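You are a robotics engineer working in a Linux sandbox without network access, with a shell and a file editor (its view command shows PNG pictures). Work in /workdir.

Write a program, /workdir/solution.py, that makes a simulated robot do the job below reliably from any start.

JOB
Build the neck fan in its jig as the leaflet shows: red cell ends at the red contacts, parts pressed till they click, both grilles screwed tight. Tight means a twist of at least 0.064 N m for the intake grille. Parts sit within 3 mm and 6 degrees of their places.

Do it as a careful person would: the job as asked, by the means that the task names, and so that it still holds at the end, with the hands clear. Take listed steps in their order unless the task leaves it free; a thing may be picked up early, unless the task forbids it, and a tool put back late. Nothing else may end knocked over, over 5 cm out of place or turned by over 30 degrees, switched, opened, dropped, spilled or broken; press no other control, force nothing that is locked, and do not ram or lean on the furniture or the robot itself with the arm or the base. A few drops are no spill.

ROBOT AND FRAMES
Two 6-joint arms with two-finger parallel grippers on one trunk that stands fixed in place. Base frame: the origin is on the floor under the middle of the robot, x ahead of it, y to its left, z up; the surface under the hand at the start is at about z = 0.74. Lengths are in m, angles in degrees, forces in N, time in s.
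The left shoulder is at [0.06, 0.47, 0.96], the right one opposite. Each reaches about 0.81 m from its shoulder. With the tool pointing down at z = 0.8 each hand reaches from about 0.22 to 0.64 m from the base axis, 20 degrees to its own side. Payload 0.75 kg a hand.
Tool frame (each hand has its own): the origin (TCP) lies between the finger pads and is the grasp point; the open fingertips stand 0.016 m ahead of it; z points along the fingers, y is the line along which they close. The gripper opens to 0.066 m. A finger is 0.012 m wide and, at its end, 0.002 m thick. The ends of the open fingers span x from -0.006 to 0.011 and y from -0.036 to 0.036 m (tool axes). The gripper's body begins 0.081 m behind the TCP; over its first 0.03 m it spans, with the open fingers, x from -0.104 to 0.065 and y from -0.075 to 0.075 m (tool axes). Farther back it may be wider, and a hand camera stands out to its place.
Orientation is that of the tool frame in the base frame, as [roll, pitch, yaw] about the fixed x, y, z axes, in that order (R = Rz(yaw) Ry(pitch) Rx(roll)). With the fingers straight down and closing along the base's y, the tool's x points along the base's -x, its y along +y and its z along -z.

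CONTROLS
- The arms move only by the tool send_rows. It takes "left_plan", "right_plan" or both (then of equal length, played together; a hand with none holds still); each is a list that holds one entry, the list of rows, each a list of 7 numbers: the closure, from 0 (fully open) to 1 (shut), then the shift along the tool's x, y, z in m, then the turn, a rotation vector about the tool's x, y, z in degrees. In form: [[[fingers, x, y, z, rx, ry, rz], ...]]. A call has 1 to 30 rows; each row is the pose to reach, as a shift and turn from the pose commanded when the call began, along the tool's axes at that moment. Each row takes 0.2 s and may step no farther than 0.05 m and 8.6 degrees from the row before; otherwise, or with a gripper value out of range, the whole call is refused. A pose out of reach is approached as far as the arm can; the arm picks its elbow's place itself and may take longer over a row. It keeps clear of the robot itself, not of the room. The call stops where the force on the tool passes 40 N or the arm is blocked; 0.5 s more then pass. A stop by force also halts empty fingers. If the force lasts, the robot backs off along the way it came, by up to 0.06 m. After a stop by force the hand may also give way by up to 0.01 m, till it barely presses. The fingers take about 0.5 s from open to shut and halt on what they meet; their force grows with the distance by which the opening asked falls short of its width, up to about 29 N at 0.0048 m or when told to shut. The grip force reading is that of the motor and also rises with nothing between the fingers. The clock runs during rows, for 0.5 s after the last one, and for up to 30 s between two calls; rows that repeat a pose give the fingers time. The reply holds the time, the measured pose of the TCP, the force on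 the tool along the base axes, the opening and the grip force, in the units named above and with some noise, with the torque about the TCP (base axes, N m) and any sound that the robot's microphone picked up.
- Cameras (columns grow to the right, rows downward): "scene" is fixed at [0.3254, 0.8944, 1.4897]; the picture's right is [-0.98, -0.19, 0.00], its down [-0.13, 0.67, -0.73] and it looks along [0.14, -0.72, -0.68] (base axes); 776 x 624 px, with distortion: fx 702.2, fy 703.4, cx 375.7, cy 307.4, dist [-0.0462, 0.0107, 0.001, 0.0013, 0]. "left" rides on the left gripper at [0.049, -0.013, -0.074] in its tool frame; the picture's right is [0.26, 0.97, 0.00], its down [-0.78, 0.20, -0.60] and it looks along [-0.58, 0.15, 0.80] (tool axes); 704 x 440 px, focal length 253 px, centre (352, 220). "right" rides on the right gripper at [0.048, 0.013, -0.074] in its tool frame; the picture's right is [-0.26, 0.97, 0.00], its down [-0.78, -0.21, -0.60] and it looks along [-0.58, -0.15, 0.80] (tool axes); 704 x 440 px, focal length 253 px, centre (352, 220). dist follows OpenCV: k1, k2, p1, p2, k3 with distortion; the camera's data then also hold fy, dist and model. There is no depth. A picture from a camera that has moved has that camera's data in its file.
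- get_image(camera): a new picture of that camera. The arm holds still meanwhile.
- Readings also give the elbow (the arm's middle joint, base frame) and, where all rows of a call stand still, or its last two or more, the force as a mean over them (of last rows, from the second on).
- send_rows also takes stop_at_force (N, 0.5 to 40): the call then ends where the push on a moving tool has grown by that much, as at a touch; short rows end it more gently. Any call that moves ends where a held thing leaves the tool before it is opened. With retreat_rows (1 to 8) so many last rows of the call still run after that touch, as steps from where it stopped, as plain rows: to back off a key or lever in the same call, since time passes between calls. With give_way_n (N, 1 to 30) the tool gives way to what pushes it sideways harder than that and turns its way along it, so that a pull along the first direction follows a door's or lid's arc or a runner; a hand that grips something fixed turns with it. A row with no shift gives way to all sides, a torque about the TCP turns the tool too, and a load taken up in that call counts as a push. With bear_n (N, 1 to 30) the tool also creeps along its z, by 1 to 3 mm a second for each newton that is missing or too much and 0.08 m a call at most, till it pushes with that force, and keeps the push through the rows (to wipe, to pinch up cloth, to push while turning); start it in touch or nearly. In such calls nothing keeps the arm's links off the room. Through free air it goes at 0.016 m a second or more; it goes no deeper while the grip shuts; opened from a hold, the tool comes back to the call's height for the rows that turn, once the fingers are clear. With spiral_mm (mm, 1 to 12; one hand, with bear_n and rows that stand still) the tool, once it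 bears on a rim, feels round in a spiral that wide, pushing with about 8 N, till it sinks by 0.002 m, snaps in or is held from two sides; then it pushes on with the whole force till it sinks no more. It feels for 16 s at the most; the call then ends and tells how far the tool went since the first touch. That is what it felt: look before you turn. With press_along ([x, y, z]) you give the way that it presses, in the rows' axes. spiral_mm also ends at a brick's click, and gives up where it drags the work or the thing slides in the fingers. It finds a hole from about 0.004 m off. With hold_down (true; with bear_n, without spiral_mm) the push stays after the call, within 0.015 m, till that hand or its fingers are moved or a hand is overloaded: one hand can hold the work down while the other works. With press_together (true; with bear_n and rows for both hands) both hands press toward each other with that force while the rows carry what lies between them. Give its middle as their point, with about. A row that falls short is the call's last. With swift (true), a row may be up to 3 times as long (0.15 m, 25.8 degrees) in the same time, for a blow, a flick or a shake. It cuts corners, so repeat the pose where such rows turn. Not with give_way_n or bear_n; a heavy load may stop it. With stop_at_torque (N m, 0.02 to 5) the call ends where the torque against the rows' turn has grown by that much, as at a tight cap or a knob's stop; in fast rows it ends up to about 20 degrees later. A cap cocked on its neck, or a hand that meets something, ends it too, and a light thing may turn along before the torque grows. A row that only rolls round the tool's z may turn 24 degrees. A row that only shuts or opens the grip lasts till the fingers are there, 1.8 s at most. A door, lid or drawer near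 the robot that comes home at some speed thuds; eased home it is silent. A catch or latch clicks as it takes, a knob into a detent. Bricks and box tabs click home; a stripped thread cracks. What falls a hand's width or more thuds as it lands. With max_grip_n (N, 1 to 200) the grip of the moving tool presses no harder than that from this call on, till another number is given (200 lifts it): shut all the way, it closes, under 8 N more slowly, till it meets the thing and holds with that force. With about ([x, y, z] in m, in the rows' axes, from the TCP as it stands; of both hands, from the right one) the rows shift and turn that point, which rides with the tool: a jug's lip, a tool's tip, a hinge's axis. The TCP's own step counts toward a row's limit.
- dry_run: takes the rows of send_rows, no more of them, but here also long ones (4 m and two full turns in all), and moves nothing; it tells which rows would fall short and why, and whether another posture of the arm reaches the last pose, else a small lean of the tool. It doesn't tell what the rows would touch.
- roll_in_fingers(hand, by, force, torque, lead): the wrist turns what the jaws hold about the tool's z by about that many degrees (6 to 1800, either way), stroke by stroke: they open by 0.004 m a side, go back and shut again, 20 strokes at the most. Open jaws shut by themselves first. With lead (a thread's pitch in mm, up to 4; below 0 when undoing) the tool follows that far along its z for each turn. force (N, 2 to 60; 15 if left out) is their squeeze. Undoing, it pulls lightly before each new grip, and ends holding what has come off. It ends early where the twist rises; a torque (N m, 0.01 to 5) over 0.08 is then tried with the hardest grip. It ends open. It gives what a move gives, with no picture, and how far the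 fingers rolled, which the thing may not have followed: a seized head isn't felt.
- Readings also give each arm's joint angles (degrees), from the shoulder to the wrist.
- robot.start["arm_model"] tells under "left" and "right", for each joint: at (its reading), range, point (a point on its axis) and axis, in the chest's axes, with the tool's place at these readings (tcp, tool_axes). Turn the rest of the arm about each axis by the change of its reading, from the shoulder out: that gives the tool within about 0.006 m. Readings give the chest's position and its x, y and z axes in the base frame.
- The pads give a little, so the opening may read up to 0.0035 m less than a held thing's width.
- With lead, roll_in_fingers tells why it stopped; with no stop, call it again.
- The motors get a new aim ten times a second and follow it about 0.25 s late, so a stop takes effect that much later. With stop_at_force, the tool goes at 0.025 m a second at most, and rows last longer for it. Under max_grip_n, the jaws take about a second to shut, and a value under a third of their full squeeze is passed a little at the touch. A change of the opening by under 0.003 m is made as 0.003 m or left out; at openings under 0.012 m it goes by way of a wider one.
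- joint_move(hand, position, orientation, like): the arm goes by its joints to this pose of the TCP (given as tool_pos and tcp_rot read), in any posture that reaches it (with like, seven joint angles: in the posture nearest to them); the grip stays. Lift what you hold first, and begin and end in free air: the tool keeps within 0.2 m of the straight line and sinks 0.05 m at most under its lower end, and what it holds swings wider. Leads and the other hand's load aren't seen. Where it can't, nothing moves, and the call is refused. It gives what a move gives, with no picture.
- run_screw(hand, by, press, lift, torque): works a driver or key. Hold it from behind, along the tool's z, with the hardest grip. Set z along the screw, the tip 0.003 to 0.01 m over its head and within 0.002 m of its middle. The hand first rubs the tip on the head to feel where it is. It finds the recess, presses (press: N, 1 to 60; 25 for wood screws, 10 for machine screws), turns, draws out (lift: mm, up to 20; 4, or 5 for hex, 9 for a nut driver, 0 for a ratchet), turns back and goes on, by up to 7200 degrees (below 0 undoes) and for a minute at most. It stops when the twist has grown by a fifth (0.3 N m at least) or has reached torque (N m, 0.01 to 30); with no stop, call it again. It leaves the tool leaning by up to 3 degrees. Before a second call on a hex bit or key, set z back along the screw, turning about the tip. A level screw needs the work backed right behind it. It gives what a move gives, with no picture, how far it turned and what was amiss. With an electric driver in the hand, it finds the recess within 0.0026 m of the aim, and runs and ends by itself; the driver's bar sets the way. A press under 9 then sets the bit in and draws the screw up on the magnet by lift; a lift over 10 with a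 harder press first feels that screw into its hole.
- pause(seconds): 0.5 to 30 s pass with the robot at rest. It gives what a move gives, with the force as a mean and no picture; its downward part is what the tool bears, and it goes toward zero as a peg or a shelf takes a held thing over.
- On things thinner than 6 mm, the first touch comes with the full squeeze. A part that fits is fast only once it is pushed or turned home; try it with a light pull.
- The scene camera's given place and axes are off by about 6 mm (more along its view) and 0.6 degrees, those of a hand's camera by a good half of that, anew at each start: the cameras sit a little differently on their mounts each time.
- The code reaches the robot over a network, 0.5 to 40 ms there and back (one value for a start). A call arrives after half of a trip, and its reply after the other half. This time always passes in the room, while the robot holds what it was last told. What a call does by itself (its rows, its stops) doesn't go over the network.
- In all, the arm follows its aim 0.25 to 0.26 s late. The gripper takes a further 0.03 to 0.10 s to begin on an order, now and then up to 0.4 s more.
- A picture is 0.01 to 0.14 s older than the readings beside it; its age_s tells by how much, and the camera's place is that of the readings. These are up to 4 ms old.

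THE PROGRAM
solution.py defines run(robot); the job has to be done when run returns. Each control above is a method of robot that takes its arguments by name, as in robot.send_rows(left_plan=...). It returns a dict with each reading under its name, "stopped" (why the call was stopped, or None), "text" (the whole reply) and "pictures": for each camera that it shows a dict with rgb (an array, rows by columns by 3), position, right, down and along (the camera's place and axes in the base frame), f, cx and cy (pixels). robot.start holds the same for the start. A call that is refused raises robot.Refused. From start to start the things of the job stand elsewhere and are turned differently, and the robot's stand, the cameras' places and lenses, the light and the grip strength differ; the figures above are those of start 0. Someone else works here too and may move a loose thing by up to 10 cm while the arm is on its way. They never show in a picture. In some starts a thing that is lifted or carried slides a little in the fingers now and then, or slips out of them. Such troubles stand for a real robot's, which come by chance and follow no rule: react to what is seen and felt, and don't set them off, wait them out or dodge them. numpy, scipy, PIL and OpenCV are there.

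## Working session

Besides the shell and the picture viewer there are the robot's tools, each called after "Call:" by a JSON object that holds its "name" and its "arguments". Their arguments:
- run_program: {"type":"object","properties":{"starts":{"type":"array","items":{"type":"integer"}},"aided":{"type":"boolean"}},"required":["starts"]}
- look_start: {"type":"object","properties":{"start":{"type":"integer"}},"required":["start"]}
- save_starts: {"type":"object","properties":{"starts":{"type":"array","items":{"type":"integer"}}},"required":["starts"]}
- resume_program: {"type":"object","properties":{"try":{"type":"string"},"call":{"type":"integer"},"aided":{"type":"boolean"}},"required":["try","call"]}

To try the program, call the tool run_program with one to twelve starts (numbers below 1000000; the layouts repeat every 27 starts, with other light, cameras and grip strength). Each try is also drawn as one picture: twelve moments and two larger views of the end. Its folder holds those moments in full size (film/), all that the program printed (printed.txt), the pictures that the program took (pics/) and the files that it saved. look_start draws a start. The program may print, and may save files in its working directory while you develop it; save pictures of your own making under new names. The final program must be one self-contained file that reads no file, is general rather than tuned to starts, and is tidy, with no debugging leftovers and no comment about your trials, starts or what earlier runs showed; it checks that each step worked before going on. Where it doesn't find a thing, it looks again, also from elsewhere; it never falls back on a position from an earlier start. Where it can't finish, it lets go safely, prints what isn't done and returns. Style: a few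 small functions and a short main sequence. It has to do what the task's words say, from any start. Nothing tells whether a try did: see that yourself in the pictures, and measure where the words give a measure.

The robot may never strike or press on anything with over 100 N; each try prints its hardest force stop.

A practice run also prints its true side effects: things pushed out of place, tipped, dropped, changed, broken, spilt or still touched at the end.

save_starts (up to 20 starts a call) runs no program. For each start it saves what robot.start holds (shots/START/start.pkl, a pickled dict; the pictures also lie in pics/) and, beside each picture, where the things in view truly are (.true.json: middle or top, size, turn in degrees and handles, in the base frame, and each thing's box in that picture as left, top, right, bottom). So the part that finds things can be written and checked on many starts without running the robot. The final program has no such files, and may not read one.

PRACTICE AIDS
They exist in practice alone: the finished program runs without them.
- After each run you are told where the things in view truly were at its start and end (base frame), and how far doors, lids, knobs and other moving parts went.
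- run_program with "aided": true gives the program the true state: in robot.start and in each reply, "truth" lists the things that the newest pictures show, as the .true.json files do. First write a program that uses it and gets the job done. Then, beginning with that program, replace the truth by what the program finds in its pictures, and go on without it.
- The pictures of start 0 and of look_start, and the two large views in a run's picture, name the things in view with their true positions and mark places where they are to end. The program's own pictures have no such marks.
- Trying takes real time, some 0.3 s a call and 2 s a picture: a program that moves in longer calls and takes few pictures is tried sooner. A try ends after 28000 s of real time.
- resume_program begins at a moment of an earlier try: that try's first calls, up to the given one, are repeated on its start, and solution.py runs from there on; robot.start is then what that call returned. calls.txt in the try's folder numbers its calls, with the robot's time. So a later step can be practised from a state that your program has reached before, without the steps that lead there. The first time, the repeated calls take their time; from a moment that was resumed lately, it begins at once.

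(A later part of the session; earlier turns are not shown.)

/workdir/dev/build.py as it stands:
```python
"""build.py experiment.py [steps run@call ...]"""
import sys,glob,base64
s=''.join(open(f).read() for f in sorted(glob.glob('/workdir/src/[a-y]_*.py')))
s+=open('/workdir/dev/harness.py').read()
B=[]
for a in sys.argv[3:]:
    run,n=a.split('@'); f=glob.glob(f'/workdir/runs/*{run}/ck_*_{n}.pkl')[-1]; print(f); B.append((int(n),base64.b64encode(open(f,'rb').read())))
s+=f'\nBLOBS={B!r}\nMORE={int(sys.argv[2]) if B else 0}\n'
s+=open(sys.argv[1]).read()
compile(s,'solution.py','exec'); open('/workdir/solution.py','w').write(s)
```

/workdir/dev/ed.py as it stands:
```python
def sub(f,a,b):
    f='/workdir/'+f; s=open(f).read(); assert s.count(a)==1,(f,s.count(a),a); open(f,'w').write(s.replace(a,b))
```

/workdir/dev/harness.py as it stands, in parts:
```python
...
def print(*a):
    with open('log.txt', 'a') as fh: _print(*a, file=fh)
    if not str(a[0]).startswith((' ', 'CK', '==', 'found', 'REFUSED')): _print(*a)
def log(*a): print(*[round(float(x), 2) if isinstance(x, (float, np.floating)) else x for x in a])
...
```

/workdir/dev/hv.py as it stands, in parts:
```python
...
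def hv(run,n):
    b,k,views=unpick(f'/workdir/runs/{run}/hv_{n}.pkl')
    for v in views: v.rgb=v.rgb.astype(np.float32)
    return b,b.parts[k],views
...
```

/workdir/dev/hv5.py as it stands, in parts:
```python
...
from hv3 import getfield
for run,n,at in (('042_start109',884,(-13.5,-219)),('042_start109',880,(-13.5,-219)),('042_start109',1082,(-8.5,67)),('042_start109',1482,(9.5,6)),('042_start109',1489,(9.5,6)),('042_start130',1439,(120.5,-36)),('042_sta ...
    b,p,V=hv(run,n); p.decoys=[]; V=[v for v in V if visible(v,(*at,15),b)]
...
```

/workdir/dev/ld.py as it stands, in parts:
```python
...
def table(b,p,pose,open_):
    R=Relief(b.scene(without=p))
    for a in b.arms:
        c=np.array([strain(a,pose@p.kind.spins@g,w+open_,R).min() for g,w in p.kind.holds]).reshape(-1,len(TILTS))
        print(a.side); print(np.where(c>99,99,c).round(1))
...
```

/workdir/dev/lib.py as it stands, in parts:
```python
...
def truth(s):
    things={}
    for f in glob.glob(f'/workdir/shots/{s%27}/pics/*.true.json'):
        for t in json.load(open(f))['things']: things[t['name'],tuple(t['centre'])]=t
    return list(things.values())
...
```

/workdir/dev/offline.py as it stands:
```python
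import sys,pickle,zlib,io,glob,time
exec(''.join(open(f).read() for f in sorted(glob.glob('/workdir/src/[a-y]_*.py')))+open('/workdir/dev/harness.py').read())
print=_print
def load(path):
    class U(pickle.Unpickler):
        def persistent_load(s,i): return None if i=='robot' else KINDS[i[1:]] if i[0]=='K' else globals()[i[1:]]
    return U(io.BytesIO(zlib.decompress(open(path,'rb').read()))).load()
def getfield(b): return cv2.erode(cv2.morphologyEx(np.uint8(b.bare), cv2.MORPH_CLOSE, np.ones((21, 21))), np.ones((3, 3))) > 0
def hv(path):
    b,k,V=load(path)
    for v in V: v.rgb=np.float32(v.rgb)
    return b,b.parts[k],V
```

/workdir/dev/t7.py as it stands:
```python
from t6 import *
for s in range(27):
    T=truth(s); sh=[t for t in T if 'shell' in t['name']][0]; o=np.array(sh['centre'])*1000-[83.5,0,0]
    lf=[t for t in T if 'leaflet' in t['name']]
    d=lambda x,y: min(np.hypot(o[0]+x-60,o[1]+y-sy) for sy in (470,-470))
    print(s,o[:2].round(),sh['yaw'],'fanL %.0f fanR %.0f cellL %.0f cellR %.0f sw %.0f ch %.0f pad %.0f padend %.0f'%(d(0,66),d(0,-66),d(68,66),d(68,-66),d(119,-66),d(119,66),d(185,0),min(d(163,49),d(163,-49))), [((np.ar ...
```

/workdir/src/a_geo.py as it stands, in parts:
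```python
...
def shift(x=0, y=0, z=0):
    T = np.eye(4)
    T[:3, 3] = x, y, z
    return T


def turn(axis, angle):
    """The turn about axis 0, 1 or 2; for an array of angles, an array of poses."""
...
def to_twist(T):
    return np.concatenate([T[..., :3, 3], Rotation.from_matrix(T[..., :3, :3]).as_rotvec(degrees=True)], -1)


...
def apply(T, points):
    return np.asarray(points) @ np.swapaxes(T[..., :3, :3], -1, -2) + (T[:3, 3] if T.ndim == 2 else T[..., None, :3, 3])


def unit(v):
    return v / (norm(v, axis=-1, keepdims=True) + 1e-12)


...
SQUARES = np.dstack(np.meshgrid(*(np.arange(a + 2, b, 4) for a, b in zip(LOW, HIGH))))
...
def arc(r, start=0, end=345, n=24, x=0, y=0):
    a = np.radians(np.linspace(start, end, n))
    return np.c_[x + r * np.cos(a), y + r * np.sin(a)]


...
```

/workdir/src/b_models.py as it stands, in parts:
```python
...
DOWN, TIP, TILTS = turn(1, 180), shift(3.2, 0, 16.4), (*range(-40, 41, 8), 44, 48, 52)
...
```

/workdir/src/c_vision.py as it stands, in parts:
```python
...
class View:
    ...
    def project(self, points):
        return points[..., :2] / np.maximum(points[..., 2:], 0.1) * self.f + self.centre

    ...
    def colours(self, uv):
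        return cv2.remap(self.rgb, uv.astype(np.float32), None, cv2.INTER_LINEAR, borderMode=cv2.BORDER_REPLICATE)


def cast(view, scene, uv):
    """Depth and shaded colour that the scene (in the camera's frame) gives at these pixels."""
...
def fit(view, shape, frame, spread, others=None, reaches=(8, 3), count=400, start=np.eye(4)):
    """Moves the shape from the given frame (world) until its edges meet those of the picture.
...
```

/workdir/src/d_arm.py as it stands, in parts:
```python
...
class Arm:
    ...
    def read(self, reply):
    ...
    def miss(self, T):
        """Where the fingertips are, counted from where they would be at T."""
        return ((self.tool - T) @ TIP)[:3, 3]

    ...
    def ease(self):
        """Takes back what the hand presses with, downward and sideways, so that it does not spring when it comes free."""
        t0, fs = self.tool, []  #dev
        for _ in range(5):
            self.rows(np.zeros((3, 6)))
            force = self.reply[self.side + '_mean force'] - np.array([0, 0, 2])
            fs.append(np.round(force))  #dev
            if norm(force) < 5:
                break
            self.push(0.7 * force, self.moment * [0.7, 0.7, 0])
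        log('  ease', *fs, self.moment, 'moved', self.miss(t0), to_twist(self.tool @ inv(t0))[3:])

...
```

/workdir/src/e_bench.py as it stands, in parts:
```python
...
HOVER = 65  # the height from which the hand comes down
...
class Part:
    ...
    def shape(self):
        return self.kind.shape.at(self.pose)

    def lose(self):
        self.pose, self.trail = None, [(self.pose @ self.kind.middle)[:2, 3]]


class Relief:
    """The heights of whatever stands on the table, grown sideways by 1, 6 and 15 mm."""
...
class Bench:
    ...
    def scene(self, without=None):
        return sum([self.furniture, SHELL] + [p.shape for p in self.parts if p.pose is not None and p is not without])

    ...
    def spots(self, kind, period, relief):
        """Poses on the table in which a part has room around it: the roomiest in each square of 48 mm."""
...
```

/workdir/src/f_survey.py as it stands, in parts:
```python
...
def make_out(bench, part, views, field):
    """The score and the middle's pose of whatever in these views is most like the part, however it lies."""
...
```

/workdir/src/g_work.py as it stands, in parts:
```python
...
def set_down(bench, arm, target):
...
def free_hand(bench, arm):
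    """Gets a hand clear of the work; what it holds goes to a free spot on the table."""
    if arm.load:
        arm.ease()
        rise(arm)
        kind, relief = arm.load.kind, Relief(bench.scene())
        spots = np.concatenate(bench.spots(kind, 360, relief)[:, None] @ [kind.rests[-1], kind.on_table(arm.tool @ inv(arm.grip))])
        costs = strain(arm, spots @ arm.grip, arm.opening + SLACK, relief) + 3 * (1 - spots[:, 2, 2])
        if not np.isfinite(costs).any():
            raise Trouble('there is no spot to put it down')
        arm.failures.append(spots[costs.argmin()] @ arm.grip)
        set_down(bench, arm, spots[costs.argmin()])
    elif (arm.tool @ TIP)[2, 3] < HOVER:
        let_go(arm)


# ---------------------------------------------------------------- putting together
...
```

```bash
cd /workdir; python - <<'EOF'
import glob,re,numpy as np
R=[]
for f in sorted(glob.glob('runs/054_start*/log.txt')):
    L=open(f).read().split('\n'); cur=''
    for i,l in enumerate(L):
        if l.startswith('=='): cur=' '.join(l.split()[1:4])
        if l.startswith('  ease'):
            a=[np.array(x.split(),float) for x in re.findall(r'\[(.*?)\]',l)]
            R.append((np.linalg.norm(a[-2]),len(a)-3,np.linalg.norm(a[0]),np.linalg.norm(a[-4]),f[5:17],cur,L[i-1][:30].strip(),l[:170]))
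m=np.array([r[:4] for r in R]); print(len(R)); print('moved pct',np.percentile(m[:,0],[50,90,99,100]).round(1),'rounds',np.bincount(m[:,1].astype(int)),'first',np.percentile(m[:,2],[50,90,99,100]).round(),'last',np.percentile(m[:,3],[50,90,99,100]).round())
for r in sorted(R,reverse=True)[:14]: print(*r[4:])
print()
for r in sorted(R,key=lambda r:-r[3])[:6]: print(*r[4:])
EOF
cd dev; python build.py empty.py 2 054_start164@1214
```

```text
396
moved pct [ 0.4  2.   6.2 34.9] rounds [  0 134 122  71  41  28] first [ 7. 17. 24. 36.] last [ 3.  5.  7. 10.]
054_start185 grille left FINAL CK 10 839   ease [-6.  7. -1.] [-6.  8. -1.] [-4.  5. -1.] [-4.  5. -1.] [ 2. -1. -1.] [ 0.05  0.02 -0.04] moved [-17.64  19.19 -23.25] [5.54 4.56 0.03]
054_start184 grille left FINAL CK 10 924   ease [-6.  8. -1.] [-4.  6. -1.] [-3.  3. -1.] [-0.06 -0.03  0.  ] moved [-7.7  10.98 -7.15] [2.89 1.93 0.08]
054_start186 motor right to CK 01 170   ease [ 3.  7. -4.] [ 0.  1. -3.] [-0.05  0.07  0.04] moved [3.19 7.06 5.88] [ 2.05 -0.83 -0.05]
054_start184 switch board right CK 06 591   ease [ 3.  3. -5.] [ 5.  8. -4.] [-1. -1. -4.] [ 0.01 -0.01 -0.02] moved [ 6.48 -0.22  2.16] [ 0.67 -0.95 -0.65]
054_start134 grille right FINAL CK 12 1259   ease [ 4.  5. -4.] [ 1.  1. -3.] [0.03 0.06 0.02] moved [3.25 4.21 3.17] [ 1.26 -0.94 -0.07]
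054_start191 grille right to down [-83.2  -33.98  -0.4   ease [-2. -6.  5.] [-1. -4.  3.] [-2. -3.  3.] [ 0.21 -0.07 -0.01] moved [-3.12 -4.54  0.59] [-1.42  0.82 -0.41]
054_start185 switch board left CK 06 511   ease [-5.  7. -2.] [ 1. -1. -1.] [ 0.06  0.02 -0.02] moved [-1.8   4.36 -2.81] [1.15 0.66 0.23]
054_start188 grille right FINAL CK 12 1165   ease [ 4.  5. -4.] [ 2.  3. -3.] [-0.05  0.04  0.01] moved [2.91 3.17 2.64] [ 0.79 -0.82  0.04]
054_start185 switch board right down [ -40.91 -187.53    4.1   ease [ -6. -10.   8.] [-1. -3.  2.] [ 0.09 -0.04  0.  ] moved [-0.88 -4.66  0.05] [-0.89 -0.31 -1.06]
054_start184 impeller right to down [ -93.97  -94.18   -1.2   ease [-1. -1.  5.] [-4. -7.  2.] [-2. -3.  2.] [ 0.17 -0.14  0.03] moved [-0.06 -4.34 -0.3 ] [-1.14  0.1  -0.89]
054_start184 grille right to CK 11 1176   ease [ 2.  3. -5.] [ 1.  2. -4.] [-0.05  0.   -0.01] moved [2.43 2.66 2.27] [ 0.8  -0.6  -0.01]
054_start183 impeller right to down [-106.97  -46.92   -0.4   ease [2. 3. 6.] [-3. -5. -1.] [-4. -5.  1.] [-1. -1.  3.] [ 0.15 -0.08 -0.03] moved [-2.12 -3.29  0.57] [-0.82  0.67 -0.13]
054_start187 button cover left down [-119.91  -12.65    0.2   ease [-5. 10.  5.] [ 4. -9.  4.] [-4.  9. -1.] [-1.  2.  1.] [-0.21 -0.13  0.  ] moved [-1.26  3.68  0.28] [1.04 0.42 0.  ]
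054_start184 grille right to down [-118.29 -106.58   -1.5   ease [-5. -8.  8.] [-2. -3.  4.] [1. 3. 2.] [ 0.19 -0.09  0.02] moved [-1.2  -3.54  0.1 ] [-0.97  0.27 -0.44]

054_start185 pad left FINAL press 1.0/0.1/5/0 1.1/-0.1/8   ease [ 0. -2. 18.] [ 2.  1. 13.] [ 3. -1.  6.] [ 3. -0.  4.] [-9.  3. -1.] [ 0.05 -0.3  -0.11] moved [ 0.18 -0.17  0.23] [-0.14  0.37 -0.08]
054_start190 button cover right press True   ease [-6. -7. -2.] [ 5.  5. -0.] [-6. -7. -1.] [ 4.  4. -1.] [-6. -6. -0.] [ 0.75 -0.17  0.22] moved [-0.65  0.39 -1.62] [ 0.07  0.7  -0.32]
054_start189 pad left FINAL press 0.1/-0.2/6/9 0.2/-0.4/   ease [-1.  1. 24.] [-11.   6.   9.] [10. -4.  5.] [-10.   5.   2.] [ 7. -3.  2.] [-0.17 -0.26  0.22] moved [-0.24  0.02  0.8 ] [ 0.08  0.12 -0.03]
054_start190 socket cover left press 0.2/-0.1/7/9 0.3/-0.3/   ease [-3.  4. 25.] [ 0.  1. 11.] [ 5. -5.  8.] [-6.  5.  1.] [ 6. -5.  1.] [0.32 0.28 0.  ] moved [-0.21 -0.14 -0.17] [-0.12  0.4   0.09]
054_start187 socket cover left press 0.1/-0.1/9/7 0.3/-0.2/   ease [-3.  5. 18.] [-1.  1.  9.] [ 2. -5.  6.] [-4.  6.  2.] [ 4. -6.  1.] [ 0.04 -0.04 -0.17] moved [ 0.31 -0.44 -0.22] [ 0.19 -0.02  0.16]
054_start164 impeller right FINAL press 0.0/-0.1/6/10 0.0/-0.1   ease [ 2. -0. 14.] [ 3.  3. 10.] [-4. -6.  1.] [6. 8. 4.] [-4. -6. -0.] [ 0.14 -0.2  -0.02] moved [-0.77 -1.25  0.04] [-0.6   0.1   0.04]
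/workdir/runs/054_start164/ck_12_1214.pkl
```

Call:
{"name": "resume_program", "arguments": {"try": "054_start164", "call": 1214, "aided": true}}

```text
start 164: the program ran to its end; ended at 2261 s after 202 calls; force stops 0; side effects: none; picture: runs/056_start164/film.png
truly, at the start (base frame, m): blower motor middle [0.502, -0.107, 0.745], turned 146.0 degrees; white impeller middle [0.324, -0.132, 0.749], turned 173.0 degrees; purple cell middle [0.31, 0.344, 0.754], turned -92.0 degrees; charge board middle [0.361, 0.248, 0.748], turned -135.0 degrees; socket cover middle [0.505, 0.26, 0.749], turned -90.0 degrees; intake grille middle [0.488, -0.166, 0.745], turned -92.0 degrees; blower motor middle [0.302, -0.211, 0.745], turned -140.0 degrees; white impeller middle [0.411, -0.204, 0.749], turned 155.0 degrees; purple cell middle [0.308, 0.3, 0.754], turned -92.0 degrees; switch board middle [0.252, -0.275, 0.746], turned -100.0 degrees; button cover middle [0.454, 0.423, 0.749], turned -118.0 degrees; intake grille middle [0.337, -0.318, 0.745], turned -15.0 degrees; orange button middle [0.281, -0.018, 0.745], turned 13.0 degrees; neck pad middle [0.577, -0.243, 0.747], turned -102.0 degrees; neck fan shell middle [0.454, 0.07, 0.765], turned -90.0 degrees; cell cradle middle [0.309, 0.323, 0.744], turned -92.0 degrees
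truly, at the end (base frame, m): socket cover middle [0.425, 0.135, 0.767], turned -90.0 degrees; intake grille middle [0.37, 0.135, 0.781], turned -104.0 degrees; white impeller middle [0.371, 0.003, 0.762], turned 109.0 degrees; button cover middle [0.425, 0.003, 0.767], turned -90.0 degrees; intake grille middle [0.371, 0.003, 0.781], turned -15.0 degrees; orange button middle [0.49, 0.004, 0.782], turned 104.0 degrees; neck pad middle [0.539, 0.07, 0.769], turned -90.0 degrees; cell cradle middle [0.309, 0.323, 0.744], turned -92.0 degrees; neck fan shell middle [0.454, 0.07, 0.765], turned -90.0 degrees
resumed 1214 0.4533023769340332
undone []
wall 440 cpu 117
```

```bash
cd /workdir; cat runs/056_start164/log.txt | cut -c1-190 | head -70; grep -n -B8 -A3 "moved \[-17.64" runs/054_start185/log.txt | cut -c1-200
```

```text
resumed 1214 0.4533023769340332
CK 12 1214
  hunt [ 214.9  -215.72] 0.29 [ 222.87 -307.04   29.8    11.41   90.74  -16.95]
  closer 0.13 [ 216.23 -306.51   12.36   11.18   90.01  -17.37]
    snap 0
== pad right to [-107.96  -84.  ] from [ 216.23 -306.51   12.36] lean 4.0 8.0 width 13.5 t 1912.8 cost 9.35 tilts [90.24 90.  ]
  sight 0.77 0.92 [ 0.53  2.99  0.43  0.63 -0.65 -1.21]
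    snap 1
   lower 56.43 9.2/-3.5/-3 2.1/-3.2/-2 drag 3.0
  sight 0.75 0.89 [ 0.33 -0.68  0.41  0.33 -0.16  0.03]
    snap 2
   lower 0.5 3.3/6.9/0 2.0/3.3/0 1.6/-0.1/-0 0.7/0.2/0 drag 1.3
  closed 12.9 13.5 30.8 [0.53 0.49 0.73]
  load 0.43 [-1.52  0.45 -0.92 -0.01 -1.21 -0.27] wide 0.43 [-2.21  0.49 -0.94 -0.12 -0.51 -0.02] 12.9
   lower 6 1.5/9.5/0 1.9/4.0/0 1.0/1.2/-1 0.9/0.2/-1 drag 1.7
   lower -8 0.9/14.2/-1 1.3/11.7/-1 0.5/9.0/1 0.5/9.0/4 0.6/9.0/8 drag 1.7
  down [-108.29  -83.54   13.23  127.01    0.08 -127.47] [-2.8 -8.4  9.6]
  ease [-4. -8.  7.] [0. 1. 4.] [ 0.09 -0.01 -0.02] moved [-0.4  -1.28 -0.11] [-0.6  -0.11  0.14]
CK 12 1260
== pad left to [168.   299.96] from [-108.29  -83.54   13.23] lean 0.2 38.0 width 13.5 t 1898.7 cost 6.43 tilts [89.8 52. ]
  sight 0.86 0.94 [-2.49  4.84  0.45 -1.35  0.    0.53]
    snap 3
   lower 55.08 2.2/0.2/-2 drag 3.0
  sight 0.88 0.94 [-0.44  0.06 -0.2  -0.56  0.07 -0.  ]
    snap 4
   lower 0.5 1.3/9.7/0 0.8/7.6/0 1.1/4.2/0 0.9/1.8/0 0.7/-0.4/-0 drag 1.5
  closed 12.9 13.5 31.5 [-1.11  1.08 -0.62]
  load 0.6 [-0.88 -1.22  0.1  -0.33 -1.1  -0.  ] wide 0.6 [-0.91 -1.23  0.13 -0.31 -1.13  0.02] 12.9
   lower 6 0.8/11.3/0 1.7/8.4/0 1.5/5.5/-1 0.7/1.8/-0 1.0/0.2/1 drag 1.7
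   lower -8 1.0/14.2/1 0.9/11.4/1 0.1/9.1/1 1.1/8.7/4 2.0/8.7/6 drag 2.3
  down [169.87 299.28  11.34  39.82  39.78 -83.37] [-4.4  1.7  8.2]
  ease [-5.  0.  6.] [-2. -0.  2.] [-0.01 -0.05  0.05] moved [-0.85 -0.79  0.11] [-0.39  0.41 -0.  ]
CK 12 1299
== pad left FINAL [185.6   0. ] from [169.87 299.28   0.  ] lean 16.0 16.0 width 24.2 t 2086.3 cost 2.67 tilts [0. 0.]
  sight 0.87 0.93 [ -0.49 -13.81   1.65   0.21  -0.21   3.43]
    snap 5
   lower 16.06 0.2/10.8/1 1.9/5.3/0 2.8/0.8/0 drag 1.5
  sight 0.88 0.85 [-0.54 -1.3  -0.67  0.5   0.03 -0.12]
    snap 6
   lower 0.5 2.2/12.3/0 1.9/9.3/0 1.6/7.2/-1 0.3/4.3/-0 0.7/1.6/0 0.6/0.0/-0 drag 1.1
  closed 23.7 24.2 30.9 [-1.77 -0.12 -0.32]
  load 0.74 [ 1.73  0.26  0.57 -0.43  3.62 -0.08] wide 0.76 [ 1.9   0.29  0.61 -0.52  3.57  0.04] 23.7
  shell 0.73 [ 1.5  -3.89  1.29 -0.09  0.34  0.54] [0.24 0.28 0.43]
    snap 7
   lower 13 1.7/8.9/-1 0.9/4.4/0 0.1/4.3/0 1.1/1.5/0 1.6/-3.1/-2 drag 0.2
  load 0.76 [ 1.85  0.25  0.62 -0.62  3.62 -0.03] wide 0.78 [ 1.97  0.3   0.76 -0.71  3.49  0.09] 23.7
  shell 0.72 [ 0.66 -2.54  0.94  0.13  0.45  0.39] [0.25 0.26 0.63]
    snap 8
   lower 7.5 0.5/3.1/-2 0.8/2.8/-1 0.6/3.4/1 0.6/0.0/0 drag 0.0
   lower -5 0.6/12.5/0 1.2/11.9/2 0.9/11.3/1 0.7/7.4/3 0.8/7.0/8 drag 0.2
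  touch [ 0.58 -0.62  1.96] [ 4.  -2.   8.7]
  spiral [-1.18  1.72  1.8 ] [ 0.5 -5.5  5.3]
    [ 1344 heard: snap ]
  press 0.0/-0.1/8/8 0.1/-0.1/5/12 0.1/-0.2/14/12 0.1/-0.2/5/16 0.2/-0.3/17/18 0.2/-0.3/5/18 0.5/-1.1/13/19 True
  ease [  7. -11.  17.] [-9.  4. 13.] [ 4. -3.  6.] [-3.  3.  2.] [ 0.12  0.14 -0.06] moved [ 0.81 -0.39 -0.4 ] [-0.33  0.13  0.05]
CK 13 1355
== button left FINAL [118.8 -66. ] from [-89.36 -86.91   0.16] lean 16.25 16.0 width 14.0 t 2183.5 cost 1.87 tilts [0.27 0.  ]
  sight 0.73 0.95 [-2.21  3.67  0.79 -0.38  0.13 -0.  ]
    snap 9
   lower 13.83 1.6/14.7/1 0.8/13.0/1 0.9/12.8/1 1.2/12.8/2 1.0/10.2/2 1.6/6.5/2 1.8/5.1/1 2.1/2.4/1 1.1/-0.1/0 drag 1.5
  sight 0.72 0.86 [ 0.39 -0.68  0.9   0.33  0.11 -0.  ]
    snap 10
   lower 0.5 0.6/12.3/0 0.7/10.4/-0 0.7/6.6/-0 0.7/3.3/0 0.3/0.7/0 drag 1.5
  closed 12.6 14.0 31.0 [ 0.21 -1.22  1.2 ]
  load 0.72 [ 0.32 -1.36 -0.04  0.49 -1.33  1.11] wide 0.73 [ 0.32 -1.42 -0.04  0.99 -2.39  2.27] 12.6
  shell 0.83 [-2.15 -1.92  0.47 -0.38  0.03  0.72] [0.15 0.19 0.3 ]
    snap 11
   lower 13 1.4/9.5/-0 1.5/10.1/1 1.3/10.6/2 2.8/11.3/2 2.0/10.6/3 2.1/10.4/3 0.3/8.8/2 0.8/6.4/2 1.2/2.6/0 1.7/2.4/1 2.1/-3.5/0 drag 1.2
  load 0.7 [-0.05 -1.34  1.1   0.89 -1.78  1.22] wide 0.71 [-0.22 -1.3   1.43  1.39 -1.75  1.56] 12.6
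  shell 0.84 [-2.14 -1.62  0.48 -0.3  -0.    0.55] [0.13 0.13 0.22]
309-  press 0.6/-0.4/1/11 0.6/-0.5/2/13 0.5/-0.5/4/12 0.5/-0.7/8/17 0.5/-0.7/1/19 0.4/-2.4/6/18 True
310-  ease [-4.  4. 19.] [ 2. -1.  7.] [ 4. -2.  7.] [ 1. -0.  2.] [ 0.18  0.16 -0.01] moved [ 0.61 -0.49  0.46] [-0.08  0.2   0.03]
311-CK 10 834
312-== grille left FINAL [ 0. 66.] from [  39.16 -203.23    0.47] lean 16.46 16.0 width 47.2 t 1233.1 cost 1.71 tilts [0.55 0.  ]
313-  sight 0.17 0.15 [-0.2  -1.02  0.26  0.05 -0.03 -0.  ]
314-    snap 53
315-grille: it is not where it was
316-CK 10 839
317:  ease [-6.  7. -1.] [-6.  8. -1.] [-4.  5. -1.] [-4.  5. -1.] [ 2. -1. -1.] [ 0.05  0.02 -0.04] moved [-17.64  19.19 -23.25] [5.54 4.56 0.03]
318-  hunt [  39.12 -203.21] 0.25 [  34.21 -192.63    6.02   -1.05    1.38   20.17]
319-  closer 0.14 [  35.38 -192.66    0.01   -0.25    0.49  161.67]
320-    snap 54
```

```bash
cd /workdir; cat > /tmp/edit.py <<'EOF'
import sys; sys.path.insert(0,'/workdir/dev')
from ed import sub
d='src/d_arm.py'
sub(d,"        t0, fs = self.tool, []  #dev\n","        start = self.tool\n        fs = []  #dev\n")
sub(d,"            if norm(force) < 5:\n","            if norm(force) < 5 or norm(self.miss(start)) > 4.5:\n")
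sub(d,"self.miss(t0), to_twist(self.tool @ inv(t0))[3:])","self.miss(start), to_twist(self.tool @ inv(start))[3:])")
g='src/g_work.py'
sub(g,'''    """Gets a hand clear of the work; what it holds goes to a free spot on the table."""''',
'''    """Gets a hand clear of the work. What it holds goes to a free spot, to be looked over if it may be upside down."""''')
sub(g,"        kind, relief = arm.load.kind, Relief(bench.scene())\n","        part, kind, relief = arm.load, arm.load.kind, Relief(bench.scene())\n")
sub(g,'''        set_down(bench, arm, spots[costs.argmin()])
    elif (arm.tool @ TIP)[2, 3] < HOVER:
''','''        set_down(bench, arm, spots[costs.argmin()])
        if kind.holes:
            part.lose()
    elif (arm.tool @ TIP)[2, 3] < HOVER - 12:
''')
EOF
python /tmp/edit.py; cat > /tmp/exp.py <<'EOF'
_fl=flipped; _cnt=[0]
def flipped(views,kind,pose):
    _cnt[0]+=1; r=_fl(views,kind,pose); log('  flipped',r,_cnt[0])
    return (not r) if _cnt[0]==1 else r
EOF
cd dev; python build.py /tmp/exp.py 2 054_start164@1214
```

```text
/workdir/runs/054_start164/ck_12_1214.pkl
```

Call:
{"name": "resume_program", "arguments": {"try": "054_start164", "call": 1214, "aided": true}}

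```text
start 164: the program ran to its end; ended at 2732 s after 448 calls; force stops 0; side effects: none; picture: runs/057_start164/film.png
truly, at the start (base frame, m): blower motor middle [0.502, -0.107, 0.745], turned 146.0 degrees; white impeller middle [0.324, -0.132, 0.749], turned 173.0 degrees; purple cell middle [0.31, 0.344, 0.754], turned -92.0 degrees; charge board middle [0.361, 0.248, 0.748], turned -135.0 degrees; socket cover middle [0.505, 0.26, 0.749], turned -90.0 degrees; intake grille middle [0.488, -0.166, 0.745], turned -92.0 degrees; blower motor middle [0.302, -0.211, 0.745], turned -140.0 degrees; white impeller middle [0.411, -0.204, 0.749], turned 155.0 degrees; purple cell middle [0.308, 0.3, 0.754], turned -92.0 degrees; switch board middle [0.252, -0.275, 0.746], turned -100.0 degrees; button cover middle [0.454, 0.423, 0.749], turned -118.0 degrees; intake grille middle [0.337, -0.318, 0.745], turned -15.0 degrees; orange button middle [0.281, -0.018, 0.745], turned 13.0 degrees; neck pad middle [0.577, -0.243, 0.747], turned -102.0 degrees; neck fan shell middle [0.454, 0.07, 0.765], turned -90.0 degrees; cell cradle middle [0.309, 0.323, 0.744], turned -92.0 degrees
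truly, at the end (base frame, m): white impeller middle [0.37, 0.135, 0.762], turned -156.0 degrees; socket cover middle [0.424, 0.135, 0.767], turned -90.0 degrees; intake grille middle [0.37, 0.135, 0.781], turned -104.0 degrees; white impeller middle [0.37, 0.003, 0.762], turned 109.0 degrees; button cover middle [0.424, 0.003, 0.767], turned -90.0 degrees; intake grille middle [0.37, 0.003, 0.781], turned -15.0 degrees; orange button middle [0.489, 0.003, 0.782], turned 103.0 degrees; neck pad middle [0.539, 0.069, 0.769], turned -90.0 degrees; cell cradle middle [0.309, 0.323, 0.744], turned -92.0 degrees; neck fan shell middle [0.453, 0.069, 0.765], turned -90.0 degrees
resumed 1214 0.4533023769340332
pad: it is not where it was
pad: it does not go in
undone []
wall 981 cpu 261
```

```bash
cd /workdir; grep -vE "lower|snap [0-9]|shell|  load" runs/057_start164/log.txt | cut -c1-190 | head -70
```

```text
resumed 1214 0.4533023769340332
CK 12 1214
  hunt [ 214.9  -215.72] 0.29 [ 222.53 -307.23   30.59   11.25   90.69  -17.12]
  flipped True 1
  closer 0.13 [ 228.99 -310.69   11.74 -117.93   23.45  120.22]
== pad right to [-107.96  -84.  ] from [ 228.99 -310.69   11.74] lean 3.81 8.0 width 13.5 t 1913.0 cost 9.36 tilts [89.58 90.  ]
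  sight 0.81 0.95 [ 0.05 -0.52  0.97 -0.89 -0.35 -0.57]
  sight 0.82 0.95 [ 0.19 -0.85  0.45 -0.39 -0.05 -0.19]
  closed 12.9 13.5 31.1 [-0.08 -0.3   0.15]
  down [-107.67  -82.65   12.71 -127.17   -0.46  126.94] [-0.6 -2.9  6.8]
  ease [-2. -4.  4.] [0. 1. 3.] [ 0.05 -0.06 -0.05] moved [-0.14 -0.22 -0.01] [-0.1   0.09  0.01]
CK 12 1261
== pad left to [168.   299.96] from [-107.67  -82.65   12.71] lean 0.44 38.0 width 13.5 t 1898.7 cost 6.45 tilts [90.1 52. ]
  sight 0.78 0.91 [-2.64  2.71  0.73  1.43  0.22 -0.48]
  sight 0.84 0.93 [ 0.23  1.96 -1.78  2.07  0.16  0.36]
  closed 12.9 13.5 31.3 [-0.77  1.53  0.25]
  down [169.93 298.73  11.26  41.05  39.51 -82.7 ] [-2.3  0.1  6.8]
  ease [-2.  0.  5.] [-3. -0.  3.] [-0.06 -0.08  0.01] moved [-0.8   0.27 -0.01] [ 0.1   0.29 -0.11]
CK 12 1303
== pad left FINAL [185.6   0. ] from [169.93 298.73   0.  ] lean 16.0 16.0 width 24.2 t 2090.1 cost 2.67 tilts [0. 0.]
  sight 0.08 0.62 [ 4.34 -6.42 -0.5  -0.08  0.03  0.67]
pad: it is not where it was
CK 12 1306
  hunt [169.47 316.02] 0.54 [158.46 304.65   8.99  -1.23  -1.55 -90.36]
  flipped False 2
  closer 0.2 [164.96 285.72   0.9    1.37   0.16 -91.07]
== pad left FINAL [185.6   0. ] from [164.96 285.72   0.  ] lean 8.0 8.0 width 24.2 t 2109.1 cost 3.42 tilts [0. 0.]
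  sight 0.8 0.95 [-0.01 -1.97  1.96 -0.1  -0.04  0.07]
  sight 0.79 0.9 [ 0.37 -0.37 -0.29  0.06 -0.09  0.48]
  closed 23.7 24.2 31.2 [-0.17  0.05  0.47]
  touch [ 0.43 -0.54  7.23] [-1.9  1.6  6.3]
  spiral [-0.93 -0.2   7.11] [ 9.2 -5.6  8.6]
  ease [ 9. -5.  6.] [-3.  3. -1.] [ 0.06  0.08 -0.05] moved [ 1.74 -1.64  0.1 ] [-0.41 -0.78  0.11]
  touch [ 1.75 -0.93  7.36] [ 2.5 -1.7  7.3]
  spiral [ 2.33 -0.18  7.4 ] [ 9.1 -7.3  7.5]
  ease [ 9. -6.  6.] [-6.  5. -1.] [ 3. -2.  2.] [-0.06 -0.06 -0.03] moved [-0.51  0.35 -0.02] [-0.04 -0.28 -0.04]
  touch [ 0.74 -0.18  6.82] [-8.4  5.9  6.2]
  spiral [-1.33  1.04  6.85] [ 3.2 -0.4  8.2]
  ease [ 3. -1.  6.] [-0.  0.  4.] [0.14 0.11 0.  ] moved [-0.33 -0.08 -0.11] [ 0.08  0.06 -0.11]
pad: it does not go in
CK 12 1412
  ease [ 2. -1. -4.] [ 3. -1. -4.] [ 0.03  0.08 -0.04] moved [ 1.12 -0.29  2.16] [ 0.   -0.49  0.06]
  down [228.75 215.52   1.77   0.25  -0.04  30.01] [-8.2  2.4 10.1]
  ease [-8.  2.  8.] [-2.  0.  3.] [-0.15 -0.26  0.02] moved [-1.86  0.41  0.08] [ 0.2   0.46 -0.02]
  hunt [213.78 206.88] 0.46 [207.96 207.65   5.36   0.59  -2.    29.35]
  flipped True 3
  closer 0.37 [223.37 216.84  13.64 174.    45.68  -0.75]
== pad left to [168.   408.04] from [223.37 216.84  13.64] lean 43.57 53.02 width 24.2 t 2351.8 cost 17.84 tilts [179.51  90.  ]
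  sight 0.82 0.92 [ 0.91 -2.23  1.12 -0.48 -0.22 -0.15]
  sight 0.74 0.73 [ 0.87  1.21 -0.36  0.04 -0.03 -0.18]
  closed 23.4 24.2 30.8 [ 0.5  -0.38  0.24]
  down [171.41 408.85  11.92  70.85  67.84 -67.27] [-3.3 -1.1  7.3]
  ease [-4. -1.  6.] [-1. -0.  1.] [ 0.08 -0.06  0.09] moved [-0.33 -0.32 -0.06] [-0.62 -0.13 -0.02]
CK 12 1493
== pad left to [ 84.   179.96] from [171.41 408.85  11.92] lean 5.59 38.71 width 13.5 t 2457.6 cost 7.32 tilts [90.53 52.  ]
  sight 0.72 0.91 [ 0.98 -2.83  3.22 -0.11  1.26  0.01]
  sight 0.71 0.89 [-0.98 -0.11  1.09  0.16  0.91 -0.17]
  closed 13.2 13.5 30.7 [-0.07 -0.05  0.34]
  down [ 85.11 179.3   11.08  41.37  39.75 -82.9 ] [-5.3  2.7  8.5]
  ease [-5.  2.  6.] [ 1.  0. -0.] [ 0.05 -0.02  0.01] moved [-0.5  -1.37  0.19] [-0.39  0.12 -0.09]
CK 12 1533
== pad left FINAL [185.6   0. ] from [ 85.11 179.3    0.  ] lean 32.0 32.0 width 24.2 t 2548.7 cost 3.65 tilts [0. 0.]
  sight 0.88 0.94 [ -0.17 -12.35   1.33   0.16  -0.1   -0.02]
  sight 0.88 0.9 [-0.79 -1.08 -0.46  0.49  0.    0.03]
  closed 23.7 24.2 31.3 [-0.27 -0.05  0.25]
  touch [ 1.   -1.21  1.89] [-0.3  0.1  7.1]
  spiral [ 1.43 -1.75  0.86] [ 0.9  3.3 12.6]
    [ 1583 heard: snap ]
  press 0.2/0.1/13/10 0.1/-0.0/3/13 0.1/-0.0/5/16 0.1/-0.0/4/17 0.2/-0.0/2/20 0.2/-0.1/3/22 0.3/-1.0/4/24 True
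  ease [-2.  3. 24.] [ 2.  2. 13.] [ 4. -1.  4.] [-4.  3.  2.] [-5.  3. -1.] [ 0.04 -0.39  0.05] moved [-0.09  0.03 -0.06] [-0.39  0.36  0.1 ]
```

```bash
cd /workdir; ls runs/057_start164/hv* runs/056_start164/hv*; cat > /tmp/t5.py <<'EOF'
exec(open('/workdir/dev/offline.py').read())
ims=[]
for f in sorted(glob.glob('/workdir/runs/057_start164/hv_*.pkl')):
    b,p,V=hv(f)
    if len(V)<2: continue
    s,pose=make_out(b,p,V,getfield(b)); kind=p.kind
    print(f[-8:],round(s,2),pose[:3,3],pose[2,:3],flipped(V,kind,pose))
    for view in V:
        facing = unit(view.pose[:3, 3] - pose[:3, 3]) @ pose[:3, 2]
        face = pose @ turn(0, 180 * (facing < 0)) @ shift(*kind.middle[:3, 3] * [-1, -1, 1])
        R=[];c=view.project(apply(inv(view.pose),pose[:3,3])); z=3
        M=np.float32([[z,0,z*(100-c[0])],[0,z,z*(80-c[1])]]); img=cv2.warpAffine(np.uint8(view.rgb),M,(600,480),flags=cv2.INTER_CUBIC)
        for x,y,radius in kind.holes:
            points = np.dstack([[arc(k * radius, x=x, y=y) for k in (0.42, 1.67)], np.zeros((2, 24))])
            uv=view.project(apply(inv(view.pose) @ face, points))
            m,r=np.median(view.colours(uv).sum(2),1); R.append(round(float(m/r),2))
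            for q in uv[1]: cv2.circle(img,tuple(np.int32(M@[*q,1])),0,(255,255,0),-1)
        print('   facing %.2f'%facing,R); ims.append(img)
cv2.imwrite('/workdir/v/a.png',np.vstack([np.hstack(ims[i:i+2]) for i in range(0,len(ims),2)])[:,:,::-1])
EOF
python /tmp/t5.py
```

```text
runs/056_start164/hv_1219.pkl
runs/056_start164/hv_1224.pkl
runs/057_start164/hv_1219.pkl
runs/057_start164/hv_1224.pkl
runs/057_start164/hv_1309.pkl
runs/057_start164/hv_1315.pkl
runs/057_start164/hv_1440.pkl
runs/057_start164/hv_1445.pkl
1224.pkl 0.13 [ 222.81 -307.29   29.3 ] [-1.   -0.07 -0.  ] False
   facing -0.24 [0.79, 1.03]
   facing -0.73 [0.37, 0.44]
1315.pkl 0.2 [165.19 302.88   7.95] [-0.02  0.01  1.  ] False
   facing 0.95 [1.02, 1.01]
   facing 0.87 [0.22, 0.2]
1445.pkl 0.37 [208.25 208.31   6.98] [-0.01  0.    1.  ] True
   facing 0.96 [0.45, 0.25]
   facing 0.86 [0.24, 0.17]
```

View /workdir/v/a.png

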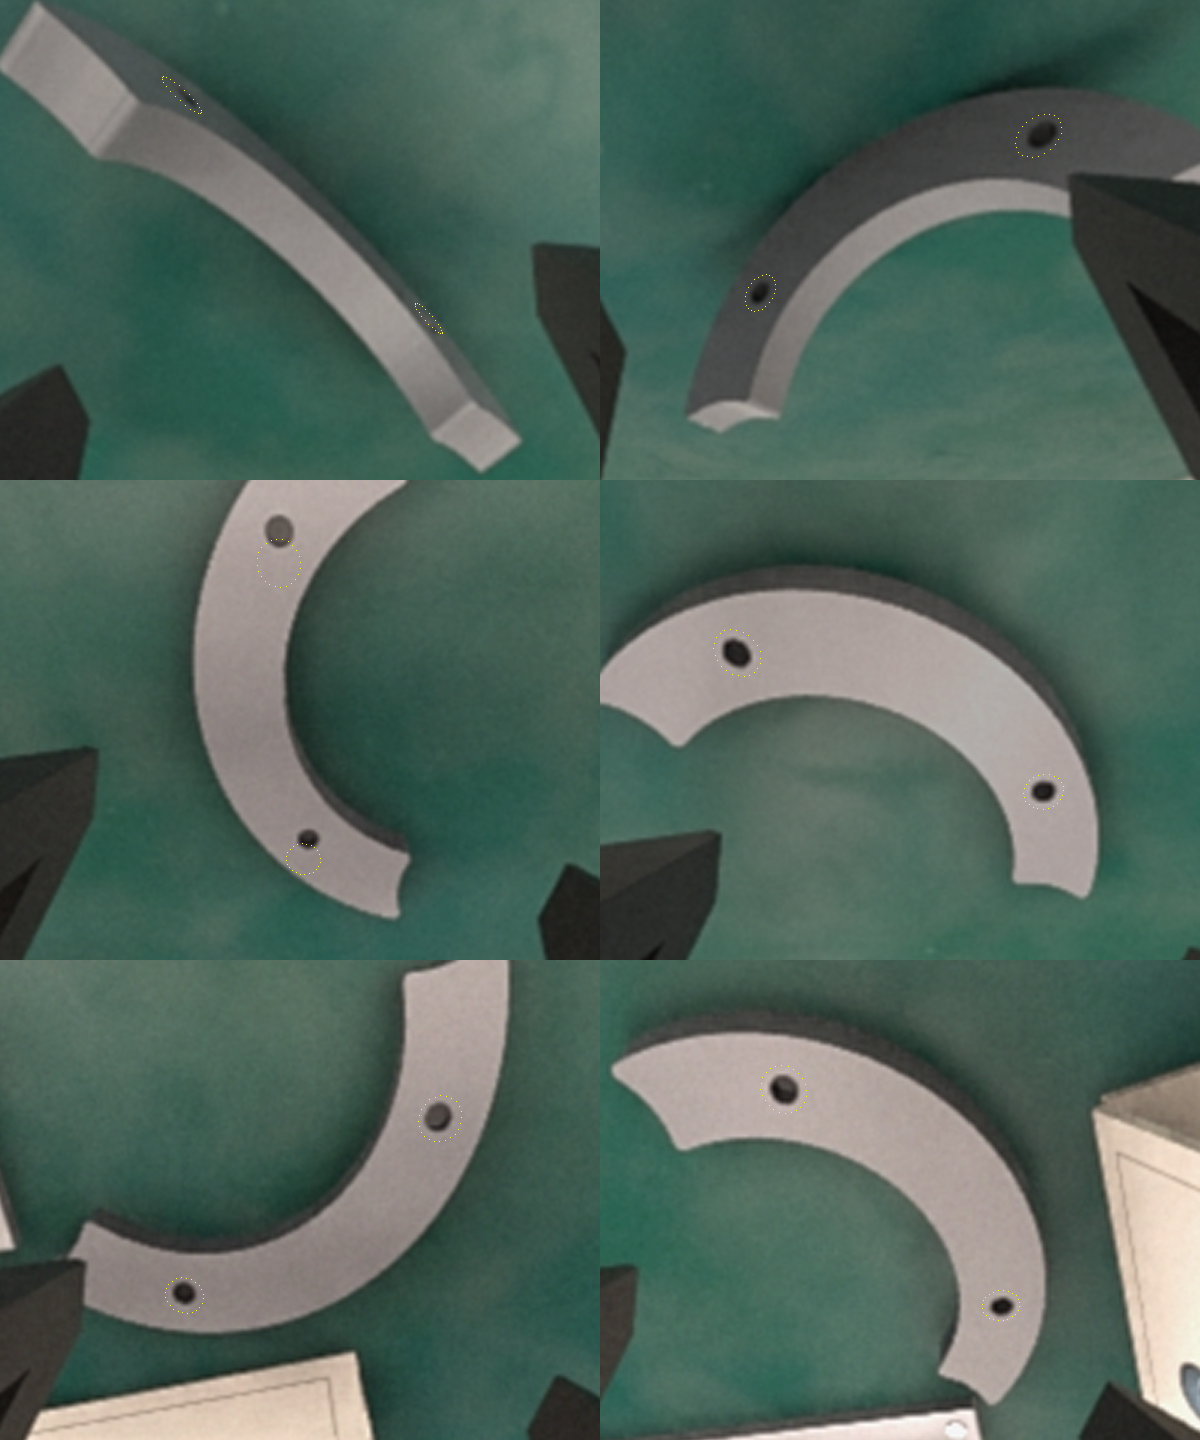

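```bash
cd /workdir; cat > /tmp/edit.py <<'EOF'
import sys; sys.path.insert(0,'/workdir/dev')
from ed import sub
v='src/c_vision.py'
sub(v,'''        face = pose @ turn(0, 180 * (facing < 0)) @ shift(*kind.middle[:3, 3] * [-1, -1, 1])
''','''        seen = fit(view, kind.shape.at(inv(kind.middle)), pose, [4, 4, 1, 1, 1, 2], None, (kind.radius / 6 + 3, 4, 3))[0]
        face = seen @ turn(0, 180 * (facing < 0)) @ shift(*kind.middle[:3, 3] * [-1, -1, 1])
''')
EOF
python /tmp/edit.py; cat > /tmp/t6.py <<'EOF'
exec(open('/workdir/dev/offline.py').read())
def visible(v,at):
    P=apply(inv(v.pose),np.array([at],float)); uv=v.project(P)
    return P[0,2]>0 and (uv>12).all() and (uv<v.size-12).all() and cast(v,v.hand,uv+np.array([[0,0],[8,0],[-8,0],[0,8]]))[0].min()>P[0,2]
def report(tag,b,p,V,field):
    p.decoys=[]; s,pose=make_out(b,p,V,field); f=flipped(V,p.kind,pose); f2=flipped(V,p.kind,pose@turn(0,180))
    print(tag,p.name,len(V),'%.2f'%s,pose[:3,3],'found up %.2f'%pose[2,2],'-> up %.2f'%((pose@turn(0,180*f))[2,2]),'from the other side -> %.2f'%((pose@turn(0,180+180*f2))[2,2]),flush=True)
for f in sorted(glob.glob('/workdir/runs/05[47]_start*/hv_*.pkl')+glob.glob('/workdir/runs/04[56]_start*/hv_*.pkl')):
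    if '054_start164' in f or '054_start183' in f: continue
    b,p,V=hv(f)
    if len(V)==2 and p.kind.holes: report(f[14:],b,p,V,getfield(b))
for run,n,at in (('042_start109',884,(-13.5,-219)),('042_start109',880,(-13.5,-219)),('042_start109',1082,(-8.5,67)),('042_start109',1482,(9.5,6)),('042_start109',1489,(9.5,6)),('042_start130',1439,(120.5,-36))):
  try:
    b,p,V=hv(f'/workdir/runs/{run}/hv_{n}.pkl'); V=[v for v in V if visible(v,(*at,15))]
    report(f'{run} {n}',b,p,V,getfield(b)&(norm(SQUARES-at,axis=2)<p.kind.radius+50))
  except Exception as e: print(run,n,repr(e)[:100])
EOF
timeout 550 python /tmp/t6.py; cat dev/hv.py | head -20
```

```text
045_start146/hv_1537.pkl button 2 0.18 [ -75.56 -297.76    9.84] found up 0.99 -> up 0.99 from the other side -> 0.99
045_start146/hv_1575.pkl button 2 0.17 [ -84.96 -293.92    6.33] found up -0.65 -> up 0.65 from the other side -> 0.65
046_start13/hv_87.pkl pad 2 0.37 [ 176.07 -362.39    7.57] found up 1.00 -> up 1.00 from the other side -> 1.00
046_start3/hv_85.pkl pad 2 0.39 [ 192.83 -350.21    8.36] found up 1.00 -> up 1.00 from the other side -> 1.00
054_start184/hv_946.pkl grille 2 0.31 [-119.93 -115.51    3.3 ] found up 1.00 -> up 1.00 from the other side -> 1.00
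054_start185/hv_864.pkl grille 2 0.24 [  35.4  -192.6     4.72] found up 1.00 -> up 1.00 from the other side -> 1.00
054_start189/hv_1393.pkl pad 2 0.33 [ 241.95 -261.83    8.11] found up 1.00 -> up 1.00 from the other side -> 1.00
057_start164/hv_1224.pkl pad 2 0.13 [ 222.81 -307.29   29.3 ] found up -0.00 -> up -0.00 from the other side -> -0.00
057_start164/hv_1315.pkl pad 2 0.34 [165.19 302.88   7.95] found up 1.00 -> up -1.00 from the other side -> -1.00
057_start164/hv_1445.pkl pad 2 0.37 [208.25 208.31   6.98] found up 1.00 -> up -1.00 from the other side -> -1.00
042_start109 884 KeyError('ycle')
042_start109 880 KeyError('ycle')
042_start109 1082 KeyError('ycle')
042_start109 1482 KeyError('ycle')
042_start109 1489 KeyError('ycle')
042_start130 1439 KeyError('ycle')
from ld import *
import ast,functools
TN={v:k for k,v in NAMES.items()}
@functools.cache
def truths(run):
    out=[]
    for l in open(f'/workdir/runs/{run}/truth.txt'):
        n,cam,T=ast.literal_eval(l); out.append((n,T.get('things',T) if isinstance(T,dict) else T or []))
    return out
def origin(run,n):
    L=[(abs(k-n),t['centre']) for k,T in truths(run) for t in T if 'shell' in t['name']]
    c=np.array(min(L)[1])*1000; return np.array([c[0]-83.5,c[1],740])
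def where(run,n,name):
    o=origin(run,n)
    L=[(k-n,np.array(t['centre'])*1000-o,t['yaw'],t['tilt']) for k,T in truths(run) for t in T if t['name']==TN.get(name,name) and -12<=k-n<=40]
    return L
def hv(run,n):
    b,k,views=unpick(f'/workdir/runs/{run}/hv_{n}.pkl')
    for v in views: v.rgb=v.rgb.astype(np.float32)
    return b,b.parts[k],views
```

```bash
cd /workdir; sed -i "s/return None if i=='robot' else/return None if i in ('robot','cycle') else/" dev/offline.py; python - <<'EOF'
s=open('/tmp/t6.py').read()
a=s.index("for f in sorted"); b=s.index("for run,n,at")
open('/tmp/t7.py','w').write(s[:a]+s[b:])
EOF
timeout 400 python /tmp/t7.py; cat > /tmp/t8.py <<'EOF'
import ast
for run,ns in (('042_start109',(884,1082,1482)),('042_start130',(1439,))):
    T=[ast.literal_eval(l) for l in open(f'/workdir/runs/{run}/truth.txt')]
    for n in ns:
        for k,c,t in T:
            t=t.get('things',t) if isinstance(t,dict) else t or []
            if k==n: print(run,n,[(x['name'],x['centre'],x.get('tilt')) for x in t if 'grille' in x['name'] or 'orange' in x['name']])
EOF
python /tmp/t8.py; python dev/sm.py '054_start189' '045_start146' | grep -E "pad|button [LR]|charge|####" | cut -c1-250
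```

```text
042_start109 884 grille 1 0.34 [ -13.95 -217.58    4.38] found up 1.00 -> up 1.00 from the other side -> 1.00
042_start109 880 grille 2 0.20 [ -13.59 -217.64    3.53] found up 1.00 -> up 1.00 from the other side -> 1.00
042_start109 1082 grille 1 0.25 [-8.59 66.36 45.21] found up 0.98 -> up -0.98 from the other side -> -0.98
042_start109 1482 grille 2 0.10 [ 8.42  5.29 19.47] found up 1.00 -> up -1.00 from the other side -> -1.00
042_start109 1489 grille 2 0.20 [ 8.51  5.35 19.55] found up 1.00 -> up -1.00 from the other side -> -1.00
042_start130 1439 button 1 0.42 [125.25 -39.77  16.68] found up 0.93 -> up -0.93 from the other side -> -0.93
042_start109 884 [('intake grille', [0.406, -0.199, 0.745], 0), ('intake grille', [0.458, -0.28, 0.745], 0), ('orange button', [0.267, -0.139, 0.745], 0)]
042_start109 1082 [('intake grille', [0.411, 0.087, 0.785], 168), ('intake grille', [0.458, -0.28, 0.745], 0), ('orange button', [0.267, -0.139, 0.745], 0)]
042_start109 1482 [('intake grille', [0.429, 0.026, 0.76], 180), ('intake grille', [0.421, 0.087, 0.781], 0), ('orange button', [0.267, -0.139, 0.745], 0)]
042_start130 1439 [('intake grille', [0.519, 0.186, 0.781], 0), ('intake grille', [0.52, 0.054, 0.781], 0), ('orange button', [0.64, 0.084, 0.76], 180)]
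##### 054_start189
641 charge R 25,-195,0>-120,-192 8/8 w9.2 c8.9 **charge board: the spot for it is taken
671 charge R 24,-432,0>-120,-144 0/0 w11.3 c10.8
737 charge L -120,-142,0>F 0/0 w11.3 c10.8 t(2.1,-0.4,-0.4) P14!
857 button L 218,332,-1>F 0/0 w53.03 c52.7 t(0.8,-1.5,1.0) P8!
1352 pad R 229,-262,0>-60,-168 40/40 w24.2 **pad: the fingers met something on the way down
1375 pad R 225,-261,0>-60,-168 40/40 w24.2 c23.5
1445 pad L -59,-166,0>F 16/16 w24.2 c23.5 t(0.2,0.0,1.3) P23!
1514 button L -69,-227,0>F 8/8 w14.0 c12.7 t(0.2,-0.4,1.7) s(0.3,-0.2,0.8) P! **The neck fan is built. **wall 3692 cpu 407
##### 045_start146
684 charge R -108,-217,0>-144,-96 0/0 w9.2 c8.7
730 charge L -144,-96,0>F 32/32 w11.3 c10.8 t(2.4,-1.3,-1.6) P14!
846 button L 3,315,0>F 40/40 w56.37 c56.1 {[ 867 STOPPED stopped in row 27 (left hand): the held thing left the tool; the commanded pose is now the measu} **button cover: it slipped out of the fingers
867 button L -20,305,0>F 40/40 w56.37 c56.1 t(1.1,-0.9,1.4) P7!
1410 pad R 211,-310,0>-96,-240 48/48 w24.2 c23.1
1457 pad L -95,-240,0>F 40/40 w24.2 c24.0 t(0.1,-0.3,1.4) P14! lies 0.88 [ 0.24  0.25  0.94  0.32 -0.63  0.17]
1517 button R -58,-301,1>-120,-144 0/0 w14.0 **button: it is not where it was
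1523 button R -75,-298,5>F 44/52 w14.0 c0.0 **button: the fingers did not get it
1559 button R -84,-294,6>-120,-144 2/0 w14.0 c12.3
1613 button L -120,-144,0>F 48/48 w14.0 c12.6 t(0.9,-0.6,0.8) P! **The neck fan is built. **wall 3928 cpu 288
```

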